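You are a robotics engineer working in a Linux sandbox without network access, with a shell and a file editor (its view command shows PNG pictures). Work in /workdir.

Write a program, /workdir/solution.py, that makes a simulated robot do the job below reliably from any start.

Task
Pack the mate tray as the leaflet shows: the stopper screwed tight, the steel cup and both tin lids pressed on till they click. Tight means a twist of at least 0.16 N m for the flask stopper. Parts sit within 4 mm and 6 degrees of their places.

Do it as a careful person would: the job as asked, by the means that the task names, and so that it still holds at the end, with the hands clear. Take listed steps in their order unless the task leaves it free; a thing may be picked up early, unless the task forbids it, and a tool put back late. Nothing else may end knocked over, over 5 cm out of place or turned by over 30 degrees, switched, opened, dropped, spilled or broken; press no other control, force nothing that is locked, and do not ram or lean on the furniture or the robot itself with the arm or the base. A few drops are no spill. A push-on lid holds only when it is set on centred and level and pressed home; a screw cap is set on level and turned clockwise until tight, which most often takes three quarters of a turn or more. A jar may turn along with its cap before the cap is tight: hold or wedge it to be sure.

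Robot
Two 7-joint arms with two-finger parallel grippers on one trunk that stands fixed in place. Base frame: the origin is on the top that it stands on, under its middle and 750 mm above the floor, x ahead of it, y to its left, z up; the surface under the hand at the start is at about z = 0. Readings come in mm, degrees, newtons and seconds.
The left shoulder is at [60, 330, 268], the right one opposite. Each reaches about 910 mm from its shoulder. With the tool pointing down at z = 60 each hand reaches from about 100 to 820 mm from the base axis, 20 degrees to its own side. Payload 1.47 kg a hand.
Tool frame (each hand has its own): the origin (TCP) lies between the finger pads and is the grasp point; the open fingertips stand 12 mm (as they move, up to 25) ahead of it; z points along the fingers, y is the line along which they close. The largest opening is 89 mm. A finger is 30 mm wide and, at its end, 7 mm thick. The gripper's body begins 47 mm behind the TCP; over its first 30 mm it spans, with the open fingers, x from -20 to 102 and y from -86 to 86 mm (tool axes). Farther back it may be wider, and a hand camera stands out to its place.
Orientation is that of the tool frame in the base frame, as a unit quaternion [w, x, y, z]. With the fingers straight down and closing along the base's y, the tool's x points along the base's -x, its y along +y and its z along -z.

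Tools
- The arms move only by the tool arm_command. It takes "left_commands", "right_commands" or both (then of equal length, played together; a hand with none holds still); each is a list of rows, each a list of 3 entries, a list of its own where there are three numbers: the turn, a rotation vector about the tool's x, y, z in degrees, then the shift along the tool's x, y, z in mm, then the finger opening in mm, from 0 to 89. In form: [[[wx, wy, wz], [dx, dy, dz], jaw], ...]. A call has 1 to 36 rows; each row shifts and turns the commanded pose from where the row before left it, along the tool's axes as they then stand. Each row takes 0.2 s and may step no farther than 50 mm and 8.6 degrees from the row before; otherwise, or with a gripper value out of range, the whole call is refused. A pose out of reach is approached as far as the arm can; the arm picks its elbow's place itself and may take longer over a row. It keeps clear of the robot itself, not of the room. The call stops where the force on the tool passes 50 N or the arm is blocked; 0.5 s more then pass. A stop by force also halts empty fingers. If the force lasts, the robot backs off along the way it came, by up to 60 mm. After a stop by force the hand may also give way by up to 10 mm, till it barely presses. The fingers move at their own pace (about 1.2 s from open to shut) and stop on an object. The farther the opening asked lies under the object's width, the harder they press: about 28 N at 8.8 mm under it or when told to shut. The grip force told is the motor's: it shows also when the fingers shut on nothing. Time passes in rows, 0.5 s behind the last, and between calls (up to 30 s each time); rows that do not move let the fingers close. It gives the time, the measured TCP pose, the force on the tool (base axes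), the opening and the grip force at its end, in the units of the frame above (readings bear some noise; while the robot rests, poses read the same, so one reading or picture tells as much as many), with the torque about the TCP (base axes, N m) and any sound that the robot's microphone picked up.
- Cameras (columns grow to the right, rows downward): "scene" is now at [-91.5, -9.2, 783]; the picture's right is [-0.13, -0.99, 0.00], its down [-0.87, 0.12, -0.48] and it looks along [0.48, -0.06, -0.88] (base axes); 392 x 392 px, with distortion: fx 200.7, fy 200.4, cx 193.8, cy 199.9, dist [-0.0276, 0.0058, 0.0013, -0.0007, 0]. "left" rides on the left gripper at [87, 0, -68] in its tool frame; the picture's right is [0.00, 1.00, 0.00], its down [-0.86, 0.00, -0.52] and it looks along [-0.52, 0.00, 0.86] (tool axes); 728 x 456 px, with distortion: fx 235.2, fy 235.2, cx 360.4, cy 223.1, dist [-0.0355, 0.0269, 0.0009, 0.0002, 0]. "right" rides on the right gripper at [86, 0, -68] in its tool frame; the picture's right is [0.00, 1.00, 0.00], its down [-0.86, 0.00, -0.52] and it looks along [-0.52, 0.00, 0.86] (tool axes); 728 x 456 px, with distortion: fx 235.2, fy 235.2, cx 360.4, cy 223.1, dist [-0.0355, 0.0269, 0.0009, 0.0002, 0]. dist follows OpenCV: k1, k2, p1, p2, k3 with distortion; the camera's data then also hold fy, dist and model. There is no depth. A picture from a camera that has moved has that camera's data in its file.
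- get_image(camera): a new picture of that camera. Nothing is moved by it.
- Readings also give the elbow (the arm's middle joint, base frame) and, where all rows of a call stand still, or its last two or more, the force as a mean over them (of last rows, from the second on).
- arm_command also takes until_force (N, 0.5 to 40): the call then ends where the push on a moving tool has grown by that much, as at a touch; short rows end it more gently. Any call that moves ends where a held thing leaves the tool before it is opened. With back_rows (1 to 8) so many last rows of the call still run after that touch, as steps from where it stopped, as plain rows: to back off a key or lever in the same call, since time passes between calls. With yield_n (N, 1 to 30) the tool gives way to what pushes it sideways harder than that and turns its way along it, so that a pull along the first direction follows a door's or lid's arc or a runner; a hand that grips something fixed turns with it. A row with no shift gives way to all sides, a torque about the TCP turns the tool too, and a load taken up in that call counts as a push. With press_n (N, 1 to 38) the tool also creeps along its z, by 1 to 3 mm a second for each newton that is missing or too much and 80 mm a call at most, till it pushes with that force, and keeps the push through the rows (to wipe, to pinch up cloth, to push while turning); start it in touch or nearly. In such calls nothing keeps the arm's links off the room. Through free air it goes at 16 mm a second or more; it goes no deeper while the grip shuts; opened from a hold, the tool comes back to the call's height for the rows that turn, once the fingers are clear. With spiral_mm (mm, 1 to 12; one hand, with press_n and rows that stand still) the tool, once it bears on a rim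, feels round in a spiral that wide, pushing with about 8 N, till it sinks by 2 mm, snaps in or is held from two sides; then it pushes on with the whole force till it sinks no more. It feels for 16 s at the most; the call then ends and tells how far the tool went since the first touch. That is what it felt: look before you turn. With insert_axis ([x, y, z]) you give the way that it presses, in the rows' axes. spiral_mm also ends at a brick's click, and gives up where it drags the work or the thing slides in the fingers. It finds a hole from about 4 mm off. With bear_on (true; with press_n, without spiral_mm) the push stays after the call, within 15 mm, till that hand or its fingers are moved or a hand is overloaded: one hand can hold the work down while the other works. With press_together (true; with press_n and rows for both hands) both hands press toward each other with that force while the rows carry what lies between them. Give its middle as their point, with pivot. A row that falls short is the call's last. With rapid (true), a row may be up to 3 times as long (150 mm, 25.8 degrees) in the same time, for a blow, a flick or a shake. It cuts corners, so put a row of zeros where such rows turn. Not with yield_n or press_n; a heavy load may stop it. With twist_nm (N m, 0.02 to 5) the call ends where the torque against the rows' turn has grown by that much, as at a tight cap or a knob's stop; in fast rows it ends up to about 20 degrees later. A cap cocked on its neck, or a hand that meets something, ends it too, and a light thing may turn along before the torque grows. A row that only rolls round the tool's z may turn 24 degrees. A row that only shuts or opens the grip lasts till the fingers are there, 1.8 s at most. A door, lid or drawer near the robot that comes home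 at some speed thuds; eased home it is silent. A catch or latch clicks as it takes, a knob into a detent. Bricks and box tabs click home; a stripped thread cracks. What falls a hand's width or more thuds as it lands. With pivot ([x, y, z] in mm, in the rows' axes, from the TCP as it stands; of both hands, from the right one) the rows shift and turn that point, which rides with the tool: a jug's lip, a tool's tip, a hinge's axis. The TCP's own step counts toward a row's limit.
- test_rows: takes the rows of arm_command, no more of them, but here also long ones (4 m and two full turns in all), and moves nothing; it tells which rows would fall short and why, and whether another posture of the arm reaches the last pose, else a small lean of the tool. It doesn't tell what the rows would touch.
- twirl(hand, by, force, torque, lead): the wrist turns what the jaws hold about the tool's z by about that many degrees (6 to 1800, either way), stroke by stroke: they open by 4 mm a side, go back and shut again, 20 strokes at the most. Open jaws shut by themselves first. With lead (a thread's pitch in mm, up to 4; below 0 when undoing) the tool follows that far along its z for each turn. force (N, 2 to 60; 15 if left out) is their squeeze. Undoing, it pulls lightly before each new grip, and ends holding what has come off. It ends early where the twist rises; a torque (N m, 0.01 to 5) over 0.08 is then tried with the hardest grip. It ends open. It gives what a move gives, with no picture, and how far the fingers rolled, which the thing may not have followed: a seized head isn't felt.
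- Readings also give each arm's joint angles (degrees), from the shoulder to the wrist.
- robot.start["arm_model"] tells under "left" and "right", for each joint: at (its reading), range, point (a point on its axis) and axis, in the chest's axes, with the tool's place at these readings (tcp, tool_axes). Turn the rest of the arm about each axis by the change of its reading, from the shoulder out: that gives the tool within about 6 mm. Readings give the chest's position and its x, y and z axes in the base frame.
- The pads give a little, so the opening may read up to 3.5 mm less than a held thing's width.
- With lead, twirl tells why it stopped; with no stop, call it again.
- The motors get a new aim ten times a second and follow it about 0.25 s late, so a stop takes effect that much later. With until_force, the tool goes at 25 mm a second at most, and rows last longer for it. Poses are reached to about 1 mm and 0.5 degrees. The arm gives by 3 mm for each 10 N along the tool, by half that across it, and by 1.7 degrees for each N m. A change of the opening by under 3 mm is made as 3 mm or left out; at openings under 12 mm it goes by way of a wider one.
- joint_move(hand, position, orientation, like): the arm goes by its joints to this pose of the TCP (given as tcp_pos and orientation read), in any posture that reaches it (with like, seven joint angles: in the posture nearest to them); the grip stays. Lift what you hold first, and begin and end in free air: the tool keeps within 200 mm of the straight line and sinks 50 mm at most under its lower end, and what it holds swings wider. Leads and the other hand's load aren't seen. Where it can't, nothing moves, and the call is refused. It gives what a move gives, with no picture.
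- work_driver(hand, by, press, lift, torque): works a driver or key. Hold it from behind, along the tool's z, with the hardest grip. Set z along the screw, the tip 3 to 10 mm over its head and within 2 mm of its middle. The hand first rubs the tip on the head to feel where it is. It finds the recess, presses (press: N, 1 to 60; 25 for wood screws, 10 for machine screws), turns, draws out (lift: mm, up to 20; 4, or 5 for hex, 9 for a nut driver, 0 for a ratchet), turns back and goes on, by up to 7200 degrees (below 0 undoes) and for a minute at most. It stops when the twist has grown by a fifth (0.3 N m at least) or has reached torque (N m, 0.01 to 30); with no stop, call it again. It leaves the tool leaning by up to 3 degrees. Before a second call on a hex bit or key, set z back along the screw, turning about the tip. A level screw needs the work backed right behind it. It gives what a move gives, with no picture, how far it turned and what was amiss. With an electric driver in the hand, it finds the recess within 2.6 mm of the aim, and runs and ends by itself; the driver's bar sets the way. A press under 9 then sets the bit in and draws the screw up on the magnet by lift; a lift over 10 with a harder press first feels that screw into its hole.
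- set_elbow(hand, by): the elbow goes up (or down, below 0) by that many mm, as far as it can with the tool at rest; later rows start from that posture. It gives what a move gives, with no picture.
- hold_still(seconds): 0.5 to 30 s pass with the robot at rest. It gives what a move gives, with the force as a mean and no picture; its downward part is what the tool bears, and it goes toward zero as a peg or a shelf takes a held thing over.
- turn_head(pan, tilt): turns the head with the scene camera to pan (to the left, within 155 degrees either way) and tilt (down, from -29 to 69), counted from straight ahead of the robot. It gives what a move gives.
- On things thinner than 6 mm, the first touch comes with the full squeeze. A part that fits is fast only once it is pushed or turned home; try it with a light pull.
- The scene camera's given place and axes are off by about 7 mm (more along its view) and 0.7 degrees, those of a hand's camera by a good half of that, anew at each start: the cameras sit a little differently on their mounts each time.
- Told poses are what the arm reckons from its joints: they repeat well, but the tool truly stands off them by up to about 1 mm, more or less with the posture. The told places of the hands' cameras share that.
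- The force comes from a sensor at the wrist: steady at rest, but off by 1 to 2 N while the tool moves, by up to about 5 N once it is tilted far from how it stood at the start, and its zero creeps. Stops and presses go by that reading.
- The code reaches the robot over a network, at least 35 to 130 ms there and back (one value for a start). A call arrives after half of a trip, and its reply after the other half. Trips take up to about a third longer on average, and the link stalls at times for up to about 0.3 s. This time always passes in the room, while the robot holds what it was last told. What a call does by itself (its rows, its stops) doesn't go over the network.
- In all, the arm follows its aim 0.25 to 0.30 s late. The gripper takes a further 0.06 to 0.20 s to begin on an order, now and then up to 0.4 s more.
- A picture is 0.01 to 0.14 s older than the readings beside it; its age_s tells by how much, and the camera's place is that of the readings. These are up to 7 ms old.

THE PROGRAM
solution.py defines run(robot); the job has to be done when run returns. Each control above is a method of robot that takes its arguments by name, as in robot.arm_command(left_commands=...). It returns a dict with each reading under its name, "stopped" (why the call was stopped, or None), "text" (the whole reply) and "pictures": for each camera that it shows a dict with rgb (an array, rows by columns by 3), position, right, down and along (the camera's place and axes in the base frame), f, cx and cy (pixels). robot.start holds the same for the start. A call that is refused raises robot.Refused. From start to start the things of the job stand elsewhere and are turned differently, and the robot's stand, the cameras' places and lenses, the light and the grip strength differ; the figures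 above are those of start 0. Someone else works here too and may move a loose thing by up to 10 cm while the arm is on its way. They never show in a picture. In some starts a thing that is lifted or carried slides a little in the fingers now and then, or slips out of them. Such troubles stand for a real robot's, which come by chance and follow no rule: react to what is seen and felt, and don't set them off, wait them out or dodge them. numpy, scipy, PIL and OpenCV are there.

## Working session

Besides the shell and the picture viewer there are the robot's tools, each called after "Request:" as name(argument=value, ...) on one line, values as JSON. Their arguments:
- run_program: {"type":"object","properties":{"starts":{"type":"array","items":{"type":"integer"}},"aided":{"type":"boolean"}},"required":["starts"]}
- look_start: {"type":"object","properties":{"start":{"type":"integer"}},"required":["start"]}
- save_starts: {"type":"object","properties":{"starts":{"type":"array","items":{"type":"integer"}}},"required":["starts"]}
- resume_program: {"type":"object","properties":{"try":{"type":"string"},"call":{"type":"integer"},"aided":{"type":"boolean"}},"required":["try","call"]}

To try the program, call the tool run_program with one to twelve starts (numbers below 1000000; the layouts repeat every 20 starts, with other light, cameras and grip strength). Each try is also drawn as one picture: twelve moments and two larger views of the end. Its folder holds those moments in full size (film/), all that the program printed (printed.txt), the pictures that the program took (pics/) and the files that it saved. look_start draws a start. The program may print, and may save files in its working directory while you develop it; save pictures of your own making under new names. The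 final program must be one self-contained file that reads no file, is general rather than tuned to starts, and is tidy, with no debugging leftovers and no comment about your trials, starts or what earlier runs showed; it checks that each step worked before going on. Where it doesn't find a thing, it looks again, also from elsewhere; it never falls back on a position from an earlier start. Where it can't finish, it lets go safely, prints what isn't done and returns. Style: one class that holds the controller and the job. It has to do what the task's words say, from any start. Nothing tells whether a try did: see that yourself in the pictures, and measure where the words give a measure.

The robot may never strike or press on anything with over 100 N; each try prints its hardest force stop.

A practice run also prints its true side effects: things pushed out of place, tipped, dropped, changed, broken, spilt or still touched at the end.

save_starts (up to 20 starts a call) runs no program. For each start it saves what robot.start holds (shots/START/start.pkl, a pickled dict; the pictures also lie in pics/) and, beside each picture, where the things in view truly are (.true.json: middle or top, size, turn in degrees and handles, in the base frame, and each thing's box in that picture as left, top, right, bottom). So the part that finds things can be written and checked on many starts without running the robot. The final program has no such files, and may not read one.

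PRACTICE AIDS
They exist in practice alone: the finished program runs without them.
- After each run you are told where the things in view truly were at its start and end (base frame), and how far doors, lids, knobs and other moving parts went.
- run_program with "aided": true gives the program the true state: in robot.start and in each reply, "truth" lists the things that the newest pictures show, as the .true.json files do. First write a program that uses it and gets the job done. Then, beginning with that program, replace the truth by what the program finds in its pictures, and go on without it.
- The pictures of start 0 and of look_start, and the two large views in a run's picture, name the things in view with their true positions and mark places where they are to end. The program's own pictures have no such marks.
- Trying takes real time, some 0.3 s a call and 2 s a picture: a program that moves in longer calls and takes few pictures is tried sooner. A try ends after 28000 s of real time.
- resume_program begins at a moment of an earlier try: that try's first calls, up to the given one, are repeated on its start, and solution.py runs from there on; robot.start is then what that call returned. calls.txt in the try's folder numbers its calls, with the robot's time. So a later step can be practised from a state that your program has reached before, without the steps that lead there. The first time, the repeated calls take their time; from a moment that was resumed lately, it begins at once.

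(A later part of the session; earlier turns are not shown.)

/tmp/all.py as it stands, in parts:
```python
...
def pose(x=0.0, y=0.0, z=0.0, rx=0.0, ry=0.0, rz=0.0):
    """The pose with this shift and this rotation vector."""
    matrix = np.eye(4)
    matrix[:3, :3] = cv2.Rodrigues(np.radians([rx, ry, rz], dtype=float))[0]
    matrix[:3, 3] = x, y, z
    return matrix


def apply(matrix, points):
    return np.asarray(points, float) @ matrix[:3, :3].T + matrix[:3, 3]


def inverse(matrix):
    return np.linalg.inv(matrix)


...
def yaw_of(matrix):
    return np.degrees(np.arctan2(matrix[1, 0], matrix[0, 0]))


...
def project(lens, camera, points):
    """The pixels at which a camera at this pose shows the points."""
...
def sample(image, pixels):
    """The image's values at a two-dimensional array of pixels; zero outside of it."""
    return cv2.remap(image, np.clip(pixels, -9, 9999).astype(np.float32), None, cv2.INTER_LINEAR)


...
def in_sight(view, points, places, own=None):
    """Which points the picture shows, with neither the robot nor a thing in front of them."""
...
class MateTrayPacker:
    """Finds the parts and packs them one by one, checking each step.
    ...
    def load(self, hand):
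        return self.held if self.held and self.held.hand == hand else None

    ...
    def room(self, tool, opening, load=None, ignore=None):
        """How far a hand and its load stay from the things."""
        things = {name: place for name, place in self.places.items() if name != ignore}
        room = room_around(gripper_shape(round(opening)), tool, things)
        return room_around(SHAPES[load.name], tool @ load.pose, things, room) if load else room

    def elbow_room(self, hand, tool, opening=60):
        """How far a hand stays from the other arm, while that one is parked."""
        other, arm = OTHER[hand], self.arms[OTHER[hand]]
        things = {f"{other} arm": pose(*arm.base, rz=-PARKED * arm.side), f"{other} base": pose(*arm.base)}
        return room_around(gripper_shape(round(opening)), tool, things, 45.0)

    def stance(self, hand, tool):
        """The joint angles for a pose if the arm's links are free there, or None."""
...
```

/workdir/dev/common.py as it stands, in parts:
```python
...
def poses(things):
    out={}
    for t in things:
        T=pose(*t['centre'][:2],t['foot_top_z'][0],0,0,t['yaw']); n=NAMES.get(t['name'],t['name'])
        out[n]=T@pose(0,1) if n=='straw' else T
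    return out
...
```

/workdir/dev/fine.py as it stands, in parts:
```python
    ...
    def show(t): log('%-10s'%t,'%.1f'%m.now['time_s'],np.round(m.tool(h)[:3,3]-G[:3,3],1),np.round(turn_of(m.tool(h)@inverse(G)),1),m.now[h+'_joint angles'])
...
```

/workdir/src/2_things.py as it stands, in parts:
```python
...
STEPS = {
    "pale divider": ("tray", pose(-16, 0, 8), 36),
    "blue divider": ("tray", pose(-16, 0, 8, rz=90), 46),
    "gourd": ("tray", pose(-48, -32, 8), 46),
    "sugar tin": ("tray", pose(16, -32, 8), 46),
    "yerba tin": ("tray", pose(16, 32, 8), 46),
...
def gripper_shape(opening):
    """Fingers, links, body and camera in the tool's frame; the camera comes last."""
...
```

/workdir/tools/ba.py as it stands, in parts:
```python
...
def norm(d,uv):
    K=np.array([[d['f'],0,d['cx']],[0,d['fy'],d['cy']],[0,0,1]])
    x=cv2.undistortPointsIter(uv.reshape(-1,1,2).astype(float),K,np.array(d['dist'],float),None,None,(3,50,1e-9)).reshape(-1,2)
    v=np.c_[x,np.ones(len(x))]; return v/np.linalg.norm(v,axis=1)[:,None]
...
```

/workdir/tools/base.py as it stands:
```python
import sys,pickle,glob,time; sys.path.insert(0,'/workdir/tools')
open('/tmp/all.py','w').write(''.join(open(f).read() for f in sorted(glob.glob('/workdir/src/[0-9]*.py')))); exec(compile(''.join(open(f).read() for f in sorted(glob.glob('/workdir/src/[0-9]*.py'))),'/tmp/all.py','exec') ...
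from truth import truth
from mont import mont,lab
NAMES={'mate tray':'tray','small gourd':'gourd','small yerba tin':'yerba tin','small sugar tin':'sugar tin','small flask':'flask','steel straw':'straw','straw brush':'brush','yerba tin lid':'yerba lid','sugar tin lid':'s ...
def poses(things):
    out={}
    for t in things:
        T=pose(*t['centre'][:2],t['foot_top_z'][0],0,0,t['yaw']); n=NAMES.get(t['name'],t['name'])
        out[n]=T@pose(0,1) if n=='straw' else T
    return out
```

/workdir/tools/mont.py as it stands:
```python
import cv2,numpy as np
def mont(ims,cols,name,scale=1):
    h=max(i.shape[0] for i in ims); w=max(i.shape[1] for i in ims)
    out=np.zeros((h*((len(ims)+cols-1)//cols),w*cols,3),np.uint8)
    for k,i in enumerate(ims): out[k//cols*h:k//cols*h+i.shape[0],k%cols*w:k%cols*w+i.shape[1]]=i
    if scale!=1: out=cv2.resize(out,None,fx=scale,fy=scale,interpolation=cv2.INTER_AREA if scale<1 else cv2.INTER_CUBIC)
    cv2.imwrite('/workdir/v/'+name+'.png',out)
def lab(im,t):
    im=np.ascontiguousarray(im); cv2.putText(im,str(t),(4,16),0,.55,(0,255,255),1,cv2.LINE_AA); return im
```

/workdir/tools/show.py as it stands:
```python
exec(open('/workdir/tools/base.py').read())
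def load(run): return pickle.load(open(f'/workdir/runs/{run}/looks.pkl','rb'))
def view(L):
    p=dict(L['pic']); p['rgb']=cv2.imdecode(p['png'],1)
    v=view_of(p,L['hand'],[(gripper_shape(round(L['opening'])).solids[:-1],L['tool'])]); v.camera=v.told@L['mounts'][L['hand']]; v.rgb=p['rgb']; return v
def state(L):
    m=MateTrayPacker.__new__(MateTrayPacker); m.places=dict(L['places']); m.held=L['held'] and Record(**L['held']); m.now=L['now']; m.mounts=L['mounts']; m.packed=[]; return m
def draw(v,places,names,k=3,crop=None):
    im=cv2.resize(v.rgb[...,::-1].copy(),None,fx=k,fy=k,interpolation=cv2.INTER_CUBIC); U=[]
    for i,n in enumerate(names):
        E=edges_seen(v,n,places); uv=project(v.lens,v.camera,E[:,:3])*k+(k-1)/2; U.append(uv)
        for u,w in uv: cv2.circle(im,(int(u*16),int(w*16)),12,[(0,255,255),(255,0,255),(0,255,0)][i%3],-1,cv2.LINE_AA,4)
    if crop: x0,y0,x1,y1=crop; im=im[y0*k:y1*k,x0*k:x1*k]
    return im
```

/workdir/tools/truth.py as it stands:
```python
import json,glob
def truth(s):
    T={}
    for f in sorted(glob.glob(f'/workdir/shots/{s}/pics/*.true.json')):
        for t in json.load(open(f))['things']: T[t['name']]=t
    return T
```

```bash
cd /workdir; cat > /tmp/a.py <<'E'
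exec(open('/workdir/tools/base.py').read())
import re
M=pickle.load(open('runs/025_start0/map.pkl','rb'))
print(M[0][-1][:600]); print(M[30][-1][:600])
st=pickle.load(open('shots/0/start.pkl','rb')); m=MateTrayPacker(Record(start=st))
for target,origin,z,yaw,dvec,far,A,text in M:
    r=re.findall(r'rows? (\d+)[^:]*: ([^;.\n]*)',text)
    if not r: print(target,origin,z,yaw,'free'); continue
    k=int(r[0][0]); T=pose(*dvec*far*max(k-2,0)/30)@A
    g=gripper_shape(40)
    print(target,origin,z,yaw,k,r[0][1][-22:],np.round(T[:2,3]),'d %.0f'%np.linalg.norm(T[:2,3]-target),'elbow %.0f'%m.elbow_room('left',T,40),'room %.0f'%m.room(T,40), 'stance',m.stance('left',T) is not None)
E
python /tmp/a.py
```

```text
left hand would fall short: row 1, 2, 3, 4, 5, 6, 7, 8, 9, 10, 11, 12, 13, 14, 15, 16, 17, 18, 19, 20, 21, 22, 23, 24, 25, 26, 27, 28, 29, 30, 31, 32 (row 1: joint 7 at its end (1 is at the shoulder); short by 1.0 mm and 81.0 degrees; no clear posture reaches the last pose from here)
left hand would fall short: row 18, 19, 20, 21, 22, 23, 24, 25, 26, 27, 28, 29, 30, 31, 32 (row 18: the arm would meet the robot's body; short by 4.0 mm and 0.0 degrees; no clear posture reaches the last pose from here)
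(60, -330) (330, -120) 40 -180 1 (1 is at the shoulder) [ 330. -120.] d 342 elbow 45 room 30 stance True
(60, -330) (330, -120) 40 -135 1 (1 is at the shoulder) [ 330. -120.] d 342 elbow 45 room 30 stance True
(60, -330) (330, -120) 40 -90 26  meet the robot's body [ 152. -259.] d 116 elbow -1 room 1 stance False
(60, -330) (330, -120) 40 -45 23  meet the robot's body [ 174. -241.] d 145 elbow 25 room 25 stance True
(60, -330) (330, -120) 40 0 26  meet the robot's body [ 152. -259.] d 116 elbow -5 room -2 stance True
(60, -330) (330, -120) 40 45 20  meet the robot's body [ 196. -224.] d 173 elbow 17 room 17 stance True
(60, -330) (330, -120) 40 90 25  meet the robot's body [ 159. -253.] d 126 elbow 8 room 10 stance True
(60, -330) (330, -120) 40 135 23  meet the robot's body [ 174. -241.] d 145 elbow 25 room 25 stance True
(60, -330) (330, -120) 120 -180 1 (1 is at the shoulder) [ 330. -120.] d 342 elbow 45 room 30 stance True
(60, -330) (330, -120) 120 -135 1 (1 is at the shoulder) [ 330. -120.] d 342 elbow 45 room 30 stance True
(60, -330) (330, -120) 120 -90 25 uld meet the other arm [ 159. -253.] d 126 elbow -7 room 10 stance False
(60, -330) (330, -120) 120 -45 25 uld meet the other arm [ 159. -253.] d 126 elbow -2 room 6 stance True
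(60, -330) (330, -120) 120 0 25 uld meet the other arm [ 159. -253.] d 126 elbow -11 room 4 stance True
(60, -330) (330, -120) 120 45 20 uld meet the other arm [ 196. -224.] d 173 elbow 9 room 17 stance True
(60, -330) (330, -120) 120 90 25 uld meet the other arm [ 159. -253.] d 126 elbow -28 room 10 stance True
(60, -330) (330, -120) 120 135 25 uld meet the other arm [ 159. -253.] d 126 elbow -2 room 6 stance True
(60, -330) (330, -120) 240 -180 1 (1 is at the shoulder) [ 330. -120.] d 342 elbow 45 room 30 stance True
(60, -330) (330, -120) 240 -135 1 (1 is at the shoulder) [ 330. -120.] d 342 elbow 45 room 30 stance True
(60, -330) (330, -120) 240 -90 23 uld meet the other arm [ 174. -241.] d 145 elbow 11 room 29 stance False
(60, -330) (330, -120) 240 -45 24 uld meet the other arm [ 167. -247.] d 135 elbow -6 room 15 stance True
(60, -330) (330, -120) 240 0 23 uld meet the other arm [ 174. -241.] d 145 elbow -5 room 17 stance True
(60, -330) (330, -120) 240 45 19 uld meet the other arm [ 204. -218.] d 182 elbow 4 room 27 stance True
(60, -330) (330, -120) 240 90 21 uld meet the other arm [ 189. -230.] d 163 elbow 8 room 30 stance True
(60, -330) (330, -120) 240 135 23 uld meet the other arm [ 174. -241.] d 145 elbow 3 room 25 stance True
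(60, -330) (150, -60) 40 -180 1 (1 is at the shoulder) [150. -60.] d 285 elbow 45 room 30 stance True
(60, -330) (150, -60) 40 -135 2 (1 is at the shoulder) [150. -60.] d 285 elbow 45 room 30 stance True
(60, -330) (150, -60) 40 -90 25  meet the robot's body [  96. -223.] d 112 elbow -1 room -1 stance False
(60, -330) (150, -60) 40 -45 24  meet the robot's body [  98. -216.] d 120 elbow 5 room 5 stance True
(60, -330) (150, -60) 40 0 22  meet the robot's body [ 103. -202.] d 135 elbow 18 room 18 stance True
(60, -330) (150, -60) 40 45 20  meet the robot's body [ 107. -188.] d 150 elbow 3 room 3 stance True
(60, -330) (150, -60) 40 90 18  meet the robot's body [ 112. -174.] d 165 elbow 10 room 10 stance True
(60, -330) (150, -60) 40 135 24  meet the robot's body [  98. -216.] d 120 elbow 5 room 5 stance True
(60, -330) (150, -60) 120 -180 1 (1 is at the shoulder) [150. -60.] d 285 elbow 45 room 30 stance True
(60, -330) (150, -60) 120 -135 2 (1 is at the shoulder) [150. -60.] d 285 elbow 45 room 30 stance True
(60, -330) (150, -60) 120 -90 24 uld meet the other arm [  98. -216.] d 120 elbow -6 room 6 stance False
(60, -330) (150, -60) 120 -45 24  meet the robot's body [  98. -216.] d 120 elbow -10 room 5 stance True
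(60, -330) (150, -60) 120 0 23  meet the robot's body [ 100. -209.] d 127 elbow -9 room 11 stance True
(60, -330) (150, -60) 120 45 21 uld meet the other arm [ 105. -195.] d 142 elbow -3 room -3 stance True
(60, -330) (150, -60) 120 90 18 uld meet the other arm [ 112. -174.] d 165 elbow 10 room 10 stance True
(60, -330) (150, -60) 120 135 24 uld meet the other arm [  98. -216.] d 120 elbow -10 room 5 stance True
(60, -330) (150, -60) 240 -180 1 (1 is at the shoulder) [150. -60.] d 285 elbow 45 room 30 stance True
(60, -330) (150, -60) 240 -135 4 (1 is at the shoulder) [145. -74.] d 270 elbow 45 room 30 stance True
(60, -330) (150, -60) 240 -90 24 uld meet the other arm [  98. -216.] d 120 elbow -12 room 6 stance False
(60, -330) (150, -60) 240 -45 23 uld meet the other arm [ 100. -209.] d 127 elbow -7 room 13 stance True
(60, -330) (150, -60) 240 0 23 uld meet the other arm [ 100. -209.] d 127 elbow -9 room 11 stance True
(60, -330) (150, -60) 240 45 21 uld meet the other arm [ 105. -195.] d 142 elbow -20 room -3 stance True
(60, -330) (150, -60) 240 90 21 uld meet the other arm [ 105. -195.] d 142 elbow -27 room -12 stance True
(60, -330) (150, -60) 240 135 23 uld meet the other arm [ 100. -209.] d 127 elbow -7 room 13 stance True
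(0, 0) (330, 0) 40 -180 1 (1 is at the shoulder) [330.   0.] d 330 elbow 45 room 30 stance True
(0, 0) (330, 0) 40 -135 1 (1 is at the shoulder) [330.   0.] d 330 elbow 45 room 30 stance True
(0, 0) (330, 0) 40 -90 28  meet the robot's body [96.  0.] d 96 elbow 45 room 1 stance False
(0, 0) (330, 0) 40 0 26  meet the robot's body [114.   0.] d 114 elbow 45 room -15 stance True
(0, 0) (330, 0) 40 45 30  meet the robot's body [78.  0.] d 78 elbow 45 room -10 stance True
(0, 0) (330, 0) 40 90 28  meet the robot's body [96.  0.] d 96 elbow 45 room 1 stance True
(0, 0) (330, 0) 40 135 30  meet the robot's body [78.  0.] d 78 elbow 45 room -10 stance True
(0, 0) (330, 0) 120 -180 1 (1 is at the shoulder) [330.   0.] d 330 elbow 45 room 30 stance True
(0, 0) (330, 0) 120 -135 1 (1 is at the shoulder) [330.   0.] d 330 elbow 45 room 30 stance True
(0, 0) (330, 0) 120 -90 32  meet the robot's body [60.  0.] d 60 elbow 45 room -15 stance False
(0, 0) (330, 0) 120 0 28  meet the robot's body [96.  0.] d 96 elbow 45 room -13 stance True
(0, 0) (330, 0) 120 45 free
(0, 0) (330, 0) 120 90 31  meet the robot's body [69.  0.] d 69 elbow 45 room -6 stance True
(0, 0) (330, 0) 120 135 free
(0, 0) (330, 0) 240 -180 1 (1 is at the shoulder) [330.   0.] d 330 elbow 45 room 30 stance True
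(0, 0) (330, 0) 240 -135 1 (1 is at the shoulder) [330.   0.] d 330 elbow 45 room 30 stance True
(0, 0) (330, 0) 240 -90 free
(0, 0) (330, 0) 240 0 32  meet the robot's body [60.  0.] d 60 elbow 45 room -23 stance False
(0, 0) (330, 0) 240 45 free
(0, 0) (330, 0) 240 90 free
(0, 0) (330, 0) 240 135 free
(60, 330) (380, 200) 40 -180 1  meet the robot's body [380. 200.] d 345 elbow 45 room 30 stance True
(60, 330) (380, 200) 40 -135 1 (1 is at the shoulder) [380. 200.] d 345 elbow 45 room 30 stance True
(60, 330) (380, 200) 40 -90 2 (1 is at the shoulder) [380. 200.] d 345 elbow 45 room 30 stance True
(60, 330) (380, 200) 40 -45 21 (1 is at the shoulder) [213. 268.] d 165 elbow 45 room 13 stance False
(60, 330) (380, 200) 40 0 21 (1 is at the shoulder) [213. 268.] d 165 elbow 45 room 12 stance False
(60, 330) (380, 200) 40 45 21 (1 is at the shoulder) [213. 268.] d 165 elbow 45 room 30 stance False
(60, 330) (380, 200) 40 90 19  meet the robot's body [230. 261.] d 184 elbow 45 room 30 stance False
(60, 330) (380, 200) 40 135 21 (1 is at the shoulder) [213. 268.] d 165 elbow 45 room 30 stance False
(60, 330) (380, 200) 120 -180 1  meet the robot's body [380. 200.] d 345 elbow 45 room 30 stance True
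(60, 330) (380, 200) 120 -135 1 (1 is at the shoulder) [380. 200.] d 345 elbow 45 room 30 stance True
(60, 330) (380, 200) 120 -90 2 (1 is at the shoulder) [380. 200.] d 345 elbow 45 room 30 stance True
(60, 330) (380, 200) 120 -45 22  meet the robot's body [204. 272.] d 155 elbow 45 room 4 stance False
(60, 330) (380, 200) 120 0 22  meet the robot's body [204. 272.] d 155 elbow 45 room 3 stance False
(60, 330) (380, 200) 120 45 25  meet the robot's body [177. 282.] d 127 elbow 45 room 13 stance False
(60, 330) (380, 200) 120 90 25  meet the robot's body [177. 282.] d 127 elbow 45 room 12 stance False
(60, 330) (380, 200) 120 135 26 (1 is at the shoulder) [168. 286.] d 117 elbow 45 room 4 stance False
(60, 330) (380, 200) 240 -180 1  meet the robot's body [380. 200.] d 345 elbow 45 room 30 stance True
(60, 330) (380, 200) 240 -135 1 (1 is at the shoulder) [380. 200.] d 345 elbow 45 room 30 stance True
(60, 330) (380, 200) 240 -90 25  meet the robot's body [177. 282.] d 127 elbow 45 room 12 stance False
(60, 330) (380, 200) 240 -45 24  meet the robot's body [186. 279.] d 136 elbow 45 room -13 stance False
(60, 330) (380, 200) 240 0 25  meet the robot's body [177. 282.] d 127 elbow 45 room -22 stance False
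(60, 330) (380, 200) 240 45 26  meet the robot's body [168. 286.] d 117 elbow 45 room 4 stance False
(60, 330) (380, 200) 240 90 26  meet the robot's body [168. 286.] d 117 elbow 45 room 3 stance False
(60, 330) (380, 200) 240 135 30  meet the robot's body [133. 300.] d 79 elbow 45 room -14 stance False
```

```bash
cd /workdir; cat > /tmp/a.py <<'E'
exec(open('/workdir/tools/show.py').read())
Ls=load('022_start37')
mont([lab(view(L).rgb[...,::-1],i) for i,L in enumerate(Ls[:8])],2,'a',1)
print([ (L['hand'],np.round(L['tool'][:3,3]).tolist()) for L in Ls[:8]])
print(list(Ls[7]['truth'].values())[0])
E
python /tmp/a.py
```

```text
[('left', [301.0, 674.0, 335.0]), ('left', [465.0, 440.0, 335.0]), ('left', [440.0, 154.0, 334.0]), ('left', [269.0, -33.0, 334.0]), ('right', [301.0, -674.0, 335.0]), ('right', [465.0, -439.0, 334.0]), ('right', [440.0, -153.0, 335.0]), ('right', [270.0, 34.0, 335.0])]
{'name': 'mate tray', 'centre': [239.0, -189.0, 22.0], 'size': [176.0, 144.0, 44.0], 'yaw': -25.0, 'tilt': 0, 'foot_top_z': [0.0, 44.0]}
```

View /workdir/v/a.png

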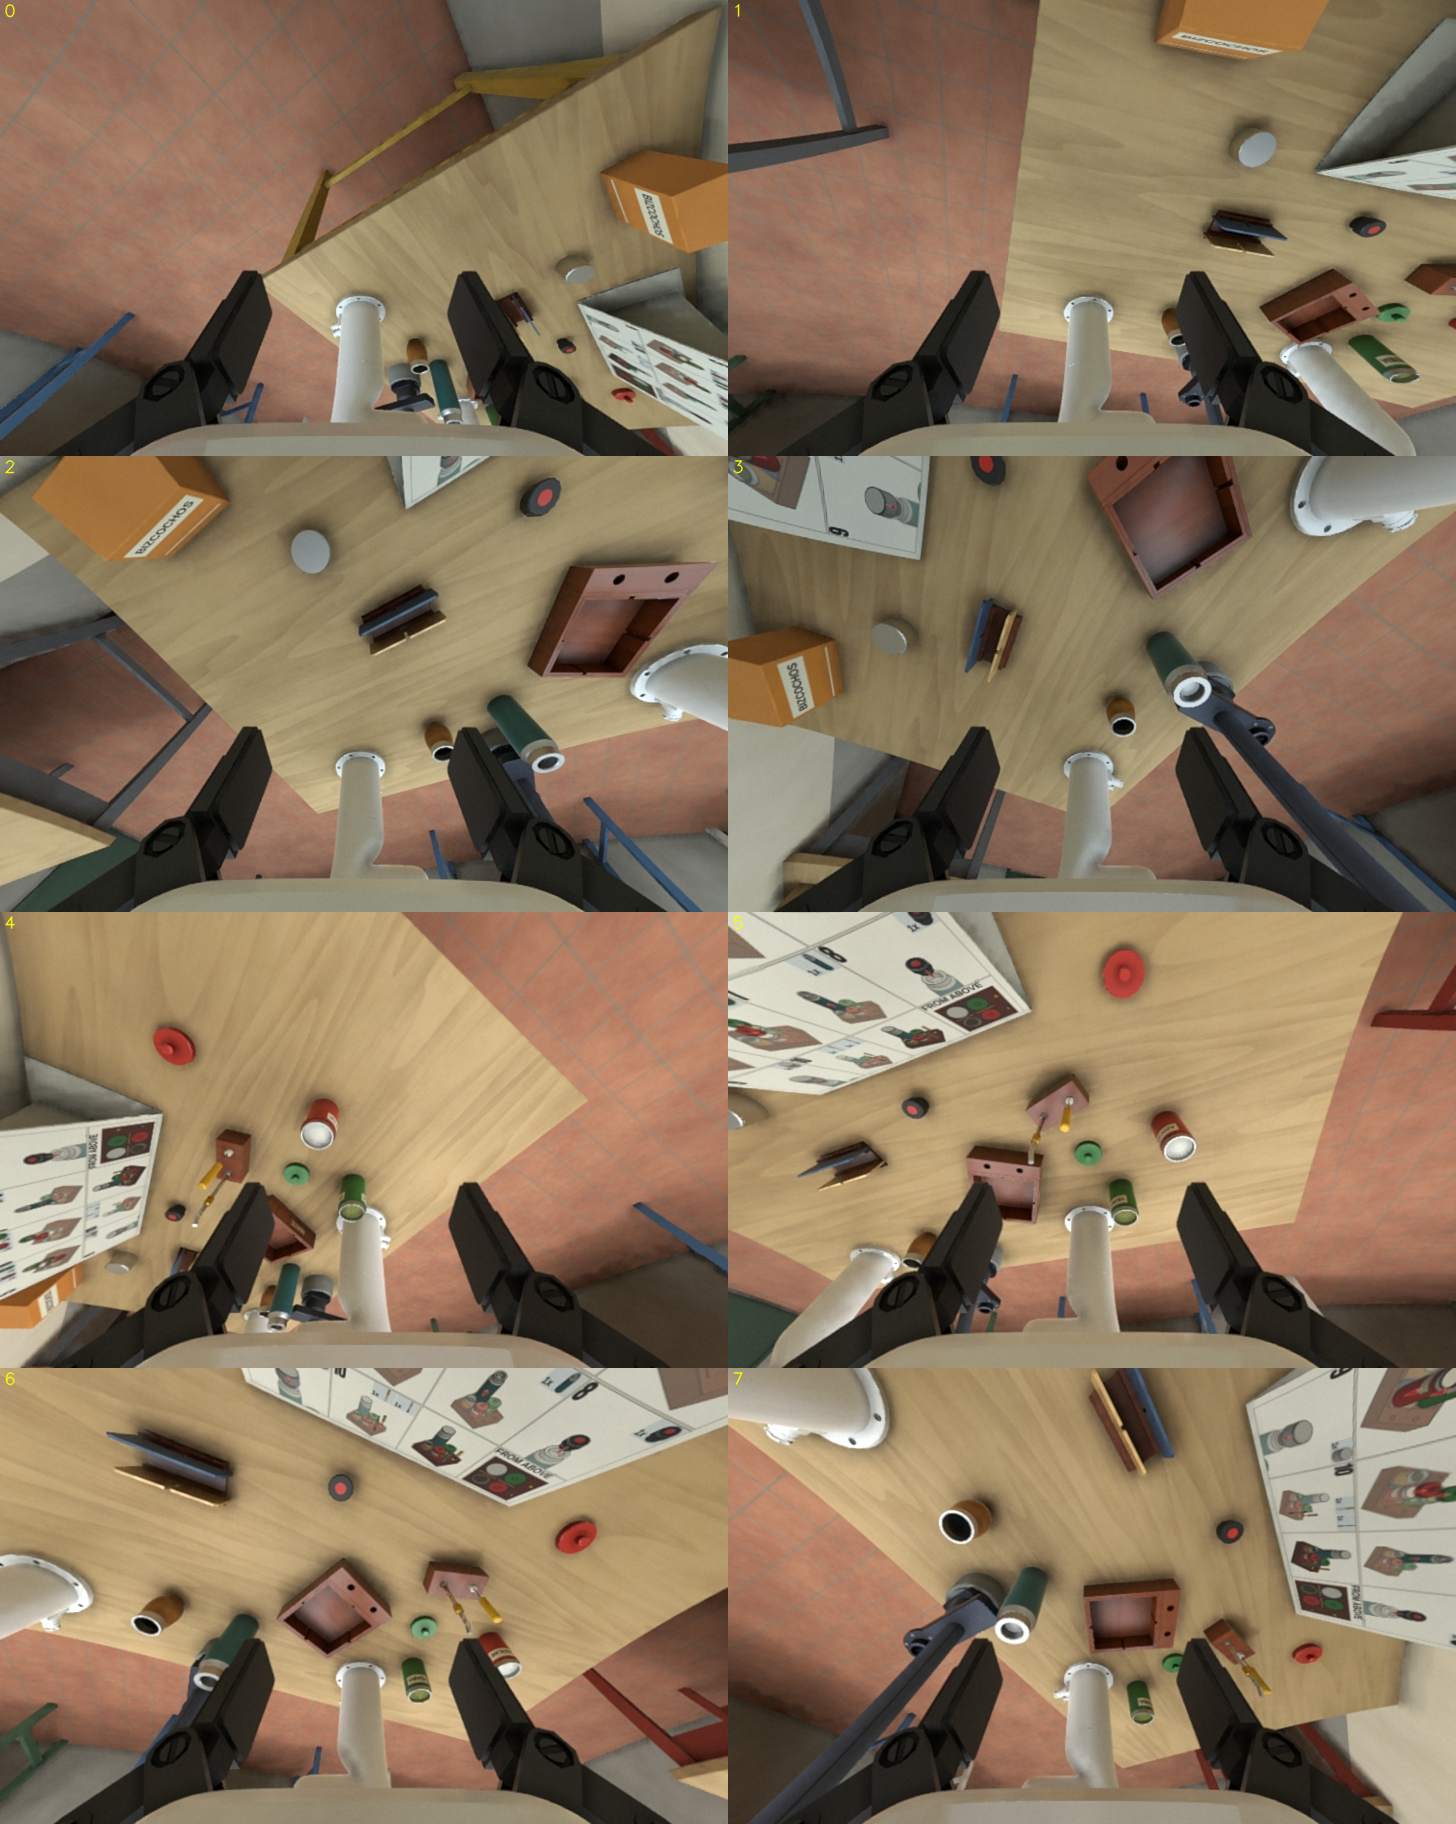

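```bash
cd /workdir; cat > tools/mkset.py <<'E'
exec(open('/workdir/tools/show.py').read())
# survey looks of every run with their truth -> runs/set.pkl
S={}
for r in sorted(glob.glob('runs/02[02]_*')):
    Ls=load(r.split('/')[-1]); sv=[L for L in Ls if L['step']=='survey']; nxt=[L for L in Ls if L['step']!='survey']
    S[int(r.split('start')[-1])]=dict(looks=sv,mounts=(nxt[0] if nxt else sv[-1])['mounts'],truth=sv[-1]['truth'])
pickle.dump(S,open('runs/set.pkl','wb'))
for s,d in S.items():
    P=poses(d['truth'].values()); rel=lambda a,b: (np.round((inverse(P[a])@P[b])[:2,3]).astype(int).tolist(),round(yaw_of(inverse(P[a])@P[b]))) if a in P and b in P else None
    print(s,len(d['looks']),[n for n in list(STEPS)+['stand','block','carton','leaflet'] if n not in P],'leaf',np.round(P['leaflet'][:2,3]),round(yaw_of(P['leaflet'])),'tins',round(yaw_of(P['sugar tin'])),round(yaw_of(P['yerba tin'])),rel('block','straw'),rel('block','brush'),rel('stand','pale divider'),rel('stand','blue divider'),'carton' in P and np.round(P['carton'][:2,3]))
print({t['name'] for d in S.values() for t in d['truth'].values()})
E
python tools/mkset.py
```

```text
20 14 [] leaf [639. -50.] -90 tins -64 26 ([-27, 1], 0) ([26, 0], 0) ([0, -20], 0) ([0, 19], 0) [655. 430.]
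21 14 [] leaf [640. -68.] -91 tins 45 80 ([-27, 0], 0) ([27, 1], 0) ([0, -20], 0) ([0, 20], 0) [655. 380.]
22 14 [] leaf [638. -86.] -90 tins -102 1 ([-27, 0], 0) ([27, 0], 0) ([-1, -20], 0) ([0, 20], 0) [655. 430.]
23 14 [] leaf [ 639. -150.] -90 tins 13 28 ([-27, 0], 0) ([27, 0], 0) ([0, -21], 0) ([0, 20], 0) [655. 330.]
24 14 [] leaf [639.  50.] -90 tins -58 -77 ([-27, 0], 0) ([26, 0], 0) ([0, -20], 0) ([0, 20], 0) [655. 530.]
25 14 [] leaf [589.   0.] -90 tins -166 -117 ([-27, 0], 0) ([27, 1], 0) ([0, -20], 0) ([0, 21], 0) [605. 480.]
26 14 [] leaf [ 583. -137.] -91 tins 90 -93 ([-27, 0], 0) ([28, 1], 0) ([1, -20], 0) ([0, 21], 0) [605. 330.]
27 14 [] leaf [ 643. -153.] -92 tins 151 -89 ([-27, 0], 0) ([27, -1], 0) ([1, -20], 0) ([0, 20], 0) [655. 330.]
28 14 [] leaf [639.  50.] -90 tins 51 3 ([-27, 0], 0) ([26, 1], 0) ([0, -20], 0) ([0, 20], 0) [655. 530.]
29 14 [] leaf [ 588. -276.] -91 tins -14 21 ([-27, 0], 0) ([26, 1], 0) ([0, -20], 0) ([0, 19], 0) [605. 180.]
30 14 [] leaf [ 640. -109.] -90 tins -140 30 ([-27, 0], 0) ([27, 0], 0) ([0, -20], 0) ([0, 19], 0) [655. 330.]
31 14 [] leaf [ 568. -131.] -84 tins -21 -96 ([-27, 0], 0) ([28, 0], 0) ([1, -20], 0) ([0, 21], 0) [605. 380.]
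32 14 [] leaf [638.  10.] -88 tins 83 -173 ([-27, 0], 0) ([28, 0], 0) ([0, -20], 0) ([0, 20], 0) [655. 530.]
33 14 [] leaf [649. -75.] -90 tins 35 32 ([-27, 0], 0) ([27, -1], 0) ([0, -20], 0) ([0, 20], 0) [655. 380.]
34 14 [] leaf [633. -33.] -93 tins -71 61 ([-27, 0], 0) ([27, 1], 0) ([0, -20], 0) ([-1, 20], 0) [655. 430.]
35 14 [] leaf [597.  69.] -85 tins 173 50 ([-27, 0], 0) ([27, -1], 0) ([0, -20], 0) ([0, 20], 0) [655. 530.]
36 14 [] leaf [592. -12.] -88 tins 107 4 ([-27, 0], 0) ([28, 0], 0) ([1, -20], 0) ([0, 20], 0) [605. 480.]
37 14 [] leaf [ 632. -157.] -87 tins 130 120 ([-28, 0], 0) ([27, 1], 0) ([1, -20], 0) ([0, 20], 0) [655. 330.]
38 14 [] leaf [610. -74.] -93 tins 121 -174 ([-27, 0], 0) ([27, -1], 0) ([0, -19], 0) ([0, 20], 0) [655. 430.]
39 14 [] leaf [598.  28.] -90 tins -19 -167 ([-27, 0], 0) ([27, 0], 0) ([0, -20], 0) ([0, 20], 0) [655. 530.]
41 14 [] leaf [640. -68.] -91 tins 45 80 ([-27, -1], 0) ([27, 0], 0) ([0, -20], 0) ([0, 20], 0) [655. 380.]
42 14 [] leaf [638. -86.] -90 tins -102 1 ([-27, 0], 0) ([27, 0], 0) ([-1, -20], 0) ([0, 20], 0) [655. 430.]
43 14 [] leaf [ 639. -150.] -90 tins 13 28 ([-27, 0], 0) ([27, 0], 0) ([0, -21], 0) ([0, 20], 0) [655. 330.]
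46 14 [] leaf [ 583. -137.] -91 tins 90 -93 ([-28, 0], 0) ([28, 1], 0) ([1, -20], 0) ([0, 21], 0) [605. 330.]
{'drilled block', 'small yerba tin', 'pale divider', 'steel straw', 'sugar tin lid', 'straw brush', 'divider stand', 'blue divider', 'small sugar tin', 'yerba tin lid', 'small flask', 'flask stopper', 'steel cup', 'cracker box', 'leaflet', 'small gourd', 'mate tray'}
```

```bash
cd /workdir; cat > /tmp/a.py <<'E'
exec(open('/workdir/tools/show.py').read())
S=pickle.load(open('runs/set.pkl','rb')); ims=[]
for s,d in list(S.items())[:20]:
    P=poses(d['truth'].values())['leaflet']; best=None
    u,w=np.meshgrid(np.arange(-215,215,1.25),np.arange(310,-5,-1.25))
    pts=apply(P,np.stack([u,-96+.5*w,.866*w],-1).reshape(-1,3)); acc=0; W=1e-9
    for L in d['looks']:
        L['mounts']=d['mounts']; v=view(L); px=project(v.lens,v.camera,pts)
        ok=in_sight(v,pts,{}); n=P[:3,:3]@(0,-.866,.5); ray=v.camera[:3,3]-pts; r=np.linalg.norm(ray,axis=1); wt=ok*(np.maximum(ray@n,0)/r**3*1e5)**4
        acc=acc+sample(v.rgb.astype(np.float32),px.reshape(*u.shape,2))*wt.reshape(*u.shape,1); W=W+wt.reshape(*u.shape,1)
    ims.append(lab(np.clip(acc/W,0,255).astype(np.uint8)[...,::-1],s))
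mont(ims,5,'a')
E
python /tmp/a.py
```

```text
(no output)
```

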